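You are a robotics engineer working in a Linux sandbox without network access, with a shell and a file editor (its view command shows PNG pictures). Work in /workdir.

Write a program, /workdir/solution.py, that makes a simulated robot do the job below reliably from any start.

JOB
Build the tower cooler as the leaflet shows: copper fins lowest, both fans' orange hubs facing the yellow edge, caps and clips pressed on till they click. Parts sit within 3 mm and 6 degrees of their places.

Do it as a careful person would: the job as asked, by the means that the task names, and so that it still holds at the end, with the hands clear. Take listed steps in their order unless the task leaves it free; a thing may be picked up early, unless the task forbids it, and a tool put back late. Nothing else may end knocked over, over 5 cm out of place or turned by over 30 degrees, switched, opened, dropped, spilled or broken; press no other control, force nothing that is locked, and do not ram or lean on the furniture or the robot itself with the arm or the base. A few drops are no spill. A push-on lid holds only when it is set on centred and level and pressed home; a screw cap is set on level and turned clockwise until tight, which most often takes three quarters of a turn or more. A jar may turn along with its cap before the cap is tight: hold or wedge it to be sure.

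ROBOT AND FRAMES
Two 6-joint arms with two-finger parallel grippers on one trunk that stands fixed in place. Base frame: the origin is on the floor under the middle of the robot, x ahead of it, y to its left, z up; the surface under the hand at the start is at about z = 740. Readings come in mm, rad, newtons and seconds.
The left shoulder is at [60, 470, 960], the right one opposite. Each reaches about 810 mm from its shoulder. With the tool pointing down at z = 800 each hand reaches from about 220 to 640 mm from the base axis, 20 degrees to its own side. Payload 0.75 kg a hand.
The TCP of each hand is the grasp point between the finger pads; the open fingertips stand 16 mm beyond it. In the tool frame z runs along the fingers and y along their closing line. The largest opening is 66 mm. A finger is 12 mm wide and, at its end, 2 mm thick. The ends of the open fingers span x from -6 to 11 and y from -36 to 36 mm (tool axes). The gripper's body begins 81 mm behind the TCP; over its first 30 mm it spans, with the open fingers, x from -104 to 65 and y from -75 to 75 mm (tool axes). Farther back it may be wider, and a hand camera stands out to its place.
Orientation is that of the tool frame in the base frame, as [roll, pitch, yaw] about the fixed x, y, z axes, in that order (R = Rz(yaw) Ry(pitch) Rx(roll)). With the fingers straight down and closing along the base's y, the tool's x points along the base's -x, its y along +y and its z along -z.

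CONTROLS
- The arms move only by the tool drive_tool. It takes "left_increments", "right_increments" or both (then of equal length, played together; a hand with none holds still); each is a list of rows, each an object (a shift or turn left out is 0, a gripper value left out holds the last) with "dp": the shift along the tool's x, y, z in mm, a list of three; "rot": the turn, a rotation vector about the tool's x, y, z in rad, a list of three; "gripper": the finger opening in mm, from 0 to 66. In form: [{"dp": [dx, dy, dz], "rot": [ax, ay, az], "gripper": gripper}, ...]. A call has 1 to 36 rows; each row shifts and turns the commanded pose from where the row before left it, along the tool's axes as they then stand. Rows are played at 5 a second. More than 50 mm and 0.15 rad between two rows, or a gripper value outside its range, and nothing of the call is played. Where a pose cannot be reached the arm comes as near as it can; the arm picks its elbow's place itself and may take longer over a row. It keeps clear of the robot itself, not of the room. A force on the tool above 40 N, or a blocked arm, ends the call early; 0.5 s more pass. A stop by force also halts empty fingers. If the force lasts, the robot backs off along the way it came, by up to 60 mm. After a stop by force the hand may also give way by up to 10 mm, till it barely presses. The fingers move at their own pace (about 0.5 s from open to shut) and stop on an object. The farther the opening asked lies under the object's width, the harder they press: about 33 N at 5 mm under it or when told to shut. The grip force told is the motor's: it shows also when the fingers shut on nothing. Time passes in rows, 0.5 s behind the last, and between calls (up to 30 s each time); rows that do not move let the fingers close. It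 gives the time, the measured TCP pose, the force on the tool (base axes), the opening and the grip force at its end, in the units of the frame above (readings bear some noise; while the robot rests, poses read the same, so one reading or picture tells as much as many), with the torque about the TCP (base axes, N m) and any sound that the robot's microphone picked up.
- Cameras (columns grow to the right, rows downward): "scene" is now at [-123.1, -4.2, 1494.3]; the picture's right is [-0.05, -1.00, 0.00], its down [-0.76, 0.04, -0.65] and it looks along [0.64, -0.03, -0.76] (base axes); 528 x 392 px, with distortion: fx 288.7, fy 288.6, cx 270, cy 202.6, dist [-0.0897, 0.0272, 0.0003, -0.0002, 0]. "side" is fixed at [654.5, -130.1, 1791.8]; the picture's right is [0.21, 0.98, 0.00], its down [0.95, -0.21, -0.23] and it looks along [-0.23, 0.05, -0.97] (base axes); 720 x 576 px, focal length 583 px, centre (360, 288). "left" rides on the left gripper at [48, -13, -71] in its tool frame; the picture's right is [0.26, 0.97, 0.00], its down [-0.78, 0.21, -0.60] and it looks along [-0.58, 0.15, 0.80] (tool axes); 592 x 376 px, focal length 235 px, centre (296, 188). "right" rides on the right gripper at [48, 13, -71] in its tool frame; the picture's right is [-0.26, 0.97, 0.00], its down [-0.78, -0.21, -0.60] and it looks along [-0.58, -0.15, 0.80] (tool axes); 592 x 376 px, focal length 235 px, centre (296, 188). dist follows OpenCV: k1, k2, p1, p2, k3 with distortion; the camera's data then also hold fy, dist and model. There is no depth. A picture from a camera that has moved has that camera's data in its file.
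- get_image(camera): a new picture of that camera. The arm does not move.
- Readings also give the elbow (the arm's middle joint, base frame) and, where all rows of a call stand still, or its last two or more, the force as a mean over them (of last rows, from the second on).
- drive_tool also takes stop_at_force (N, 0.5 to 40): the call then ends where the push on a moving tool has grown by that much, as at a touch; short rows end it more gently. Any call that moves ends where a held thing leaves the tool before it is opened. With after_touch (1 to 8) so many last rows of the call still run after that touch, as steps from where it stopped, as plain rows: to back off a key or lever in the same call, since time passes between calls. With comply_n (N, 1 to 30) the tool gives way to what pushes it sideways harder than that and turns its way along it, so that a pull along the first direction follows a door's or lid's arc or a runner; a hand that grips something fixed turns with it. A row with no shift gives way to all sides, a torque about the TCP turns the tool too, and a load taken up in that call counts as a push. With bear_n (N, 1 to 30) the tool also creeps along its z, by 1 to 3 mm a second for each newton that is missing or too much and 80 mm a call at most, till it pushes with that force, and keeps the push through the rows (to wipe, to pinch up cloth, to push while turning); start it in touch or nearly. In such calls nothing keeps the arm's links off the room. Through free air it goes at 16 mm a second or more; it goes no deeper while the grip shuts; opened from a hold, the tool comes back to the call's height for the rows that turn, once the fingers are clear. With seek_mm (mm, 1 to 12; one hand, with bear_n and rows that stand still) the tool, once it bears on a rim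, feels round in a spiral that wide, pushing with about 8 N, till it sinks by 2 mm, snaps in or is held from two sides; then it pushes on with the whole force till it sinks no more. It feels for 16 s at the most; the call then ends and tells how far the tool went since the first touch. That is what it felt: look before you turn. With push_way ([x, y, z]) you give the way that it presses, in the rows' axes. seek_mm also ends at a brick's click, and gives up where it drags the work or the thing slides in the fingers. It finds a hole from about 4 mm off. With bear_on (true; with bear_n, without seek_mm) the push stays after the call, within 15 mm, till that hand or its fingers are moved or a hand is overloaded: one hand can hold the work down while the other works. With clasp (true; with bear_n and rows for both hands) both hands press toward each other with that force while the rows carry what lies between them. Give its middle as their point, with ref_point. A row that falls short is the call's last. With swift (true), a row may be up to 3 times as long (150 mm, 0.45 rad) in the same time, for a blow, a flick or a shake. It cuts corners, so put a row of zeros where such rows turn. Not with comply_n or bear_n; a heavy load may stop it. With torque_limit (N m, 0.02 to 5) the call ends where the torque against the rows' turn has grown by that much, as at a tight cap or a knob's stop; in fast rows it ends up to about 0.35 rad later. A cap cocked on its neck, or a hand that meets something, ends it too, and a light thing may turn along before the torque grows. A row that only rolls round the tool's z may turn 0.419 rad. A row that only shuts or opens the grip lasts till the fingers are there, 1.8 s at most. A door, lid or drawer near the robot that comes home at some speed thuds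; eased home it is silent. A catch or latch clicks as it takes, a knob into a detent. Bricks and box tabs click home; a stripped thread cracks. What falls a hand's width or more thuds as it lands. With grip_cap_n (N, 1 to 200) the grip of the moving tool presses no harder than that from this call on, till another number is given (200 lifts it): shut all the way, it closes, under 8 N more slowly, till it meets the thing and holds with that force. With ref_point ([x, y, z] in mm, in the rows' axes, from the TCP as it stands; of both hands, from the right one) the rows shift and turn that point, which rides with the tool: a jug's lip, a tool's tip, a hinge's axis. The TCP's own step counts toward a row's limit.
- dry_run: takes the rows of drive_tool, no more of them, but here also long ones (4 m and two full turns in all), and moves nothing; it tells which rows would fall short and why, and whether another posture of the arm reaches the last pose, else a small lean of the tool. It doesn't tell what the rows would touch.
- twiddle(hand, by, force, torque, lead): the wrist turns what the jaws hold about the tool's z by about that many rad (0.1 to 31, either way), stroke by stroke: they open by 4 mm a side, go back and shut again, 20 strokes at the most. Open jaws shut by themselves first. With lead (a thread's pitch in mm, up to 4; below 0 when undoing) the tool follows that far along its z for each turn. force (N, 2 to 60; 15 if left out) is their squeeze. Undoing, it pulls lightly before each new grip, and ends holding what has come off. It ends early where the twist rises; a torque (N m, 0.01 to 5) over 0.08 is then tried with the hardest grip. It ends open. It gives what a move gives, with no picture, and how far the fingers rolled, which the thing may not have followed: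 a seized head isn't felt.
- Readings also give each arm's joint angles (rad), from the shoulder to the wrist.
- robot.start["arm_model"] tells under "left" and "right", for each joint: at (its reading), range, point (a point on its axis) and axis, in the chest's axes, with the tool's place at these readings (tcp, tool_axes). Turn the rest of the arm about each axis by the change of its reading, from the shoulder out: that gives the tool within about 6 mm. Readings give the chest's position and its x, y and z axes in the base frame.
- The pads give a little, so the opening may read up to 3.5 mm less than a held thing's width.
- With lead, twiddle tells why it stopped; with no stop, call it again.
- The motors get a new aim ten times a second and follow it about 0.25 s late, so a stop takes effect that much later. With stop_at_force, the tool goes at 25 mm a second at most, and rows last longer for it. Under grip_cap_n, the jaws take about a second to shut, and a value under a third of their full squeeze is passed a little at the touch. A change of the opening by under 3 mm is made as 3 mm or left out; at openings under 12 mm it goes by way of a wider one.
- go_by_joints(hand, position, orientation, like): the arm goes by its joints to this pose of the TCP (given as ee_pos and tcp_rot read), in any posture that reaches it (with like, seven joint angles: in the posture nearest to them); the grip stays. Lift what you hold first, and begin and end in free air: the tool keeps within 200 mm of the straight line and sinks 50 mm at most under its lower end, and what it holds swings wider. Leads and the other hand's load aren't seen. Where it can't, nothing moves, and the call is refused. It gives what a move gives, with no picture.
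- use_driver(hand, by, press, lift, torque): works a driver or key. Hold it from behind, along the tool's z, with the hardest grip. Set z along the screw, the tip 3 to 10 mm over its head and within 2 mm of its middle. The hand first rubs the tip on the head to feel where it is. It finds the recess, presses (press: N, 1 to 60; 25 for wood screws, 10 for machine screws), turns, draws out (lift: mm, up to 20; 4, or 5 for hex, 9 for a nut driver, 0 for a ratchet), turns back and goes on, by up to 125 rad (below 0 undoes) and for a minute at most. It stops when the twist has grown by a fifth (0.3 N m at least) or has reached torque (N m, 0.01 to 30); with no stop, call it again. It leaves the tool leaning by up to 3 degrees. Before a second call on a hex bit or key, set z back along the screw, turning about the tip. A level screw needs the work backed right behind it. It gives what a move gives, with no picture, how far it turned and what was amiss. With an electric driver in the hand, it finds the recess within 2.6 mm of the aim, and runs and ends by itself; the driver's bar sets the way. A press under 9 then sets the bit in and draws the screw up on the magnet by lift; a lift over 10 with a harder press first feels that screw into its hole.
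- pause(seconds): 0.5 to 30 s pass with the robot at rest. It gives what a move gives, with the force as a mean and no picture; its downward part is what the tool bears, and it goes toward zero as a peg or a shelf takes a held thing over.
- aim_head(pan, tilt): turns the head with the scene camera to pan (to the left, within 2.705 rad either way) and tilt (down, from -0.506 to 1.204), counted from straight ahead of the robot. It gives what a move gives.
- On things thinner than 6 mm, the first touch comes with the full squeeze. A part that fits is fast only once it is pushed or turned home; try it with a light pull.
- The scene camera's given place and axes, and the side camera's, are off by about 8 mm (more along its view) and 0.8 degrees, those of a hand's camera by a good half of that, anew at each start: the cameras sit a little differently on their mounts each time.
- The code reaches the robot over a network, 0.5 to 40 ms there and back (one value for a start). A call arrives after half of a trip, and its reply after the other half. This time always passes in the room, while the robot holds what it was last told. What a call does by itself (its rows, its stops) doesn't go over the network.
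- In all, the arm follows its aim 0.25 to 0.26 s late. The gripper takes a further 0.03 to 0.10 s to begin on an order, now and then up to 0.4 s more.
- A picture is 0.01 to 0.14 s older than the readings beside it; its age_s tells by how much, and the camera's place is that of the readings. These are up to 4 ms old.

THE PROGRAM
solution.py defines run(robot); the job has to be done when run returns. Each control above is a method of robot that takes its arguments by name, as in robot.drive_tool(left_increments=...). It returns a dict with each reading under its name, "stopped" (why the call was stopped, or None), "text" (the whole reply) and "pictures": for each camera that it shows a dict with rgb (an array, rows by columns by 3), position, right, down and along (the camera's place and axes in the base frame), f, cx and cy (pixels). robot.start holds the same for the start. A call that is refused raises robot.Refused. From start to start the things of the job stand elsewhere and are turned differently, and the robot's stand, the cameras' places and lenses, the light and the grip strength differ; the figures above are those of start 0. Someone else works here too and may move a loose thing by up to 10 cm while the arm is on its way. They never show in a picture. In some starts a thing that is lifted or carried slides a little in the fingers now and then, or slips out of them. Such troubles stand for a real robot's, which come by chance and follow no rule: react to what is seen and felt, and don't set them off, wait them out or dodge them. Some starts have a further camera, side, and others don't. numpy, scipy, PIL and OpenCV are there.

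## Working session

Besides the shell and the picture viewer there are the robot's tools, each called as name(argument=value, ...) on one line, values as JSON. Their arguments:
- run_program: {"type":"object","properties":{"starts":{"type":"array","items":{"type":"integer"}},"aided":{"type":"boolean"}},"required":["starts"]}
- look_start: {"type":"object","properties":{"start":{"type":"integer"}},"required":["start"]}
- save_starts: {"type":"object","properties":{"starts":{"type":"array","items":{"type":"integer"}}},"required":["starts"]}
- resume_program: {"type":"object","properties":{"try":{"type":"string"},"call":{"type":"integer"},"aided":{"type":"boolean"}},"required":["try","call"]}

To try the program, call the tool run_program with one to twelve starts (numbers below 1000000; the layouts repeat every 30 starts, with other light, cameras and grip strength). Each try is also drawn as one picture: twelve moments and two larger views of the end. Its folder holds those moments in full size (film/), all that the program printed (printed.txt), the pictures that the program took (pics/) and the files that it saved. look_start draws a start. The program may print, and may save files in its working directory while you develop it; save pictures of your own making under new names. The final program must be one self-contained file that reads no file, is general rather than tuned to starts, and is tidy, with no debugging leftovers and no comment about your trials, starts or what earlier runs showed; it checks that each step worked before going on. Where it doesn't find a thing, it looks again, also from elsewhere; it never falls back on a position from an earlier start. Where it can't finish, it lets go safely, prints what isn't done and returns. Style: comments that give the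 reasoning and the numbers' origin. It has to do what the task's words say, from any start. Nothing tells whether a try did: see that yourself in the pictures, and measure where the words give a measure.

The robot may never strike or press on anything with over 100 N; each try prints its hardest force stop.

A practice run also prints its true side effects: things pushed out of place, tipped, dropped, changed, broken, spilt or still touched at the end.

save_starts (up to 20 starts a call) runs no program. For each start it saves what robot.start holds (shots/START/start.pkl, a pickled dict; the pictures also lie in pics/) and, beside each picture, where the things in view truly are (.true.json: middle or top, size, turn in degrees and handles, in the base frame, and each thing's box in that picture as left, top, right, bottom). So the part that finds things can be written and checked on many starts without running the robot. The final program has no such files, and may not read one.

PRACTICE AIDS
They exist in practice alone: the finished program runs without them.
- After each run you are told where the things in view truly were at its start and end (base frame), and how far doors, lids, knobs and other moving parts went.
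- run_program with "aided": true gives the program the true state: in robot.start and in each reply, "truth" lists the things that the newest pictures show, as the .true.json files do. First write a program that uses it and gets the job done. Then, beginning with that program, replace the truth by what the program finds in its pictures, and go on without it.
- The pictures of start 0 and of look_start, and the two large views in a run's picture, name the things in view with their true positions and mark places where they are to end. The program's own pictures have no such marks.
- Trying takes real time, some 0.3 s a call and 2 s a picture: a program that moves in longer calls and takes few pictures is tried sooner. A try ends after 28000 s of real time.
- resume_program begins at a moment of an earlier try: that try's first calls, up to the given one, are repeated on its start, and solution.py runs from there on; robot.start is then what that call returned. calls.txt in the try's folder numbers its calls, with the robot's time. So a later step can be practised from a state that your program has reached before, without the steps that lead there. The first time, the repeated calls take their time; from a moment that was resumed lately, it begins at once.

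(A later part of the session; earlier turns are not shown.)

View /workdir/v/pics.png

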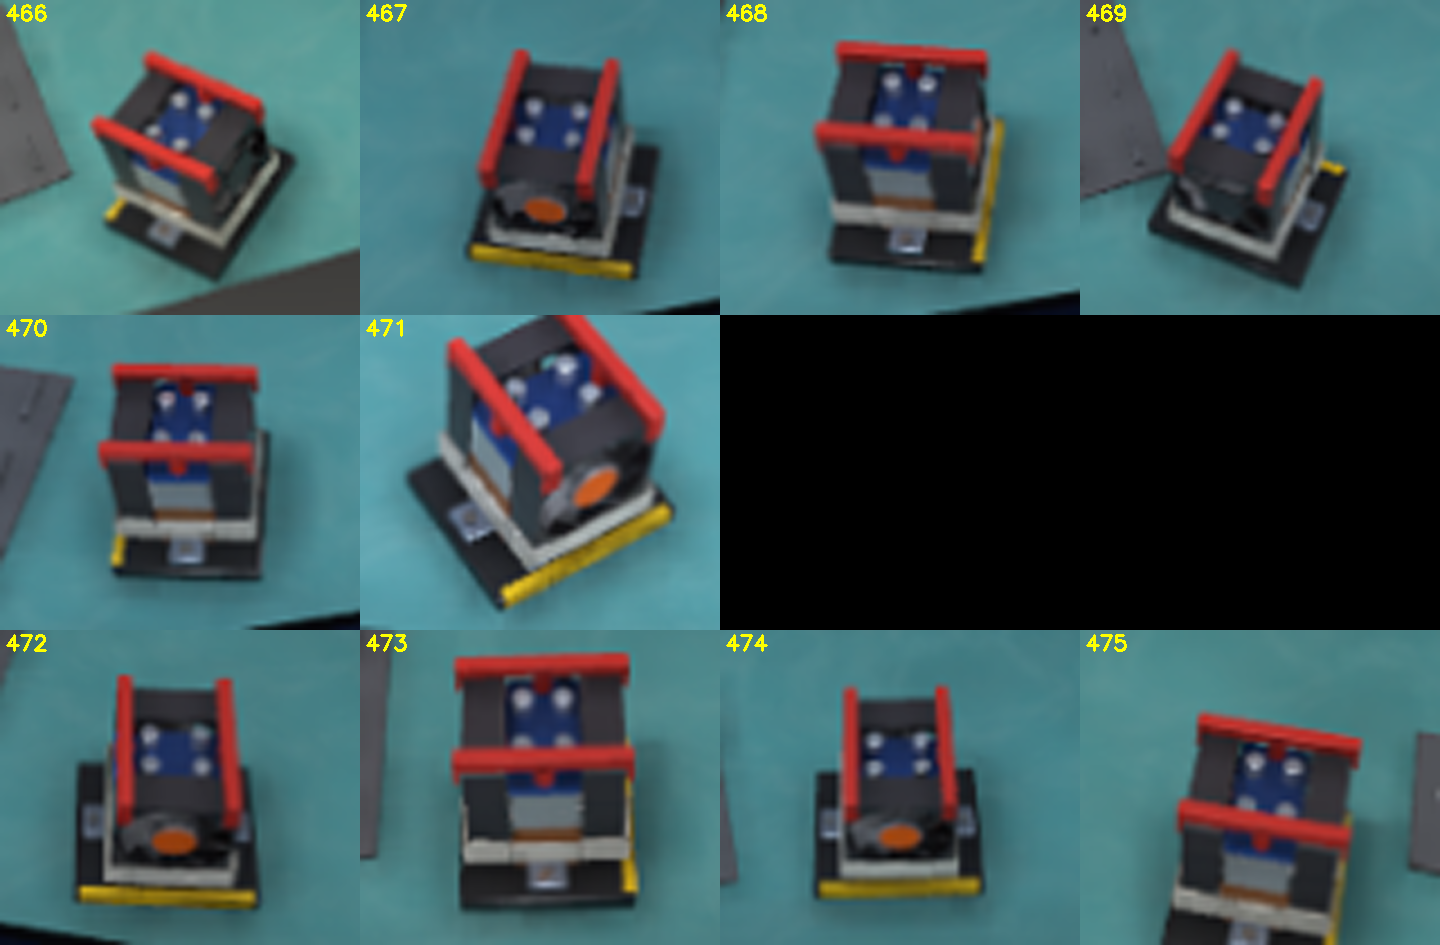

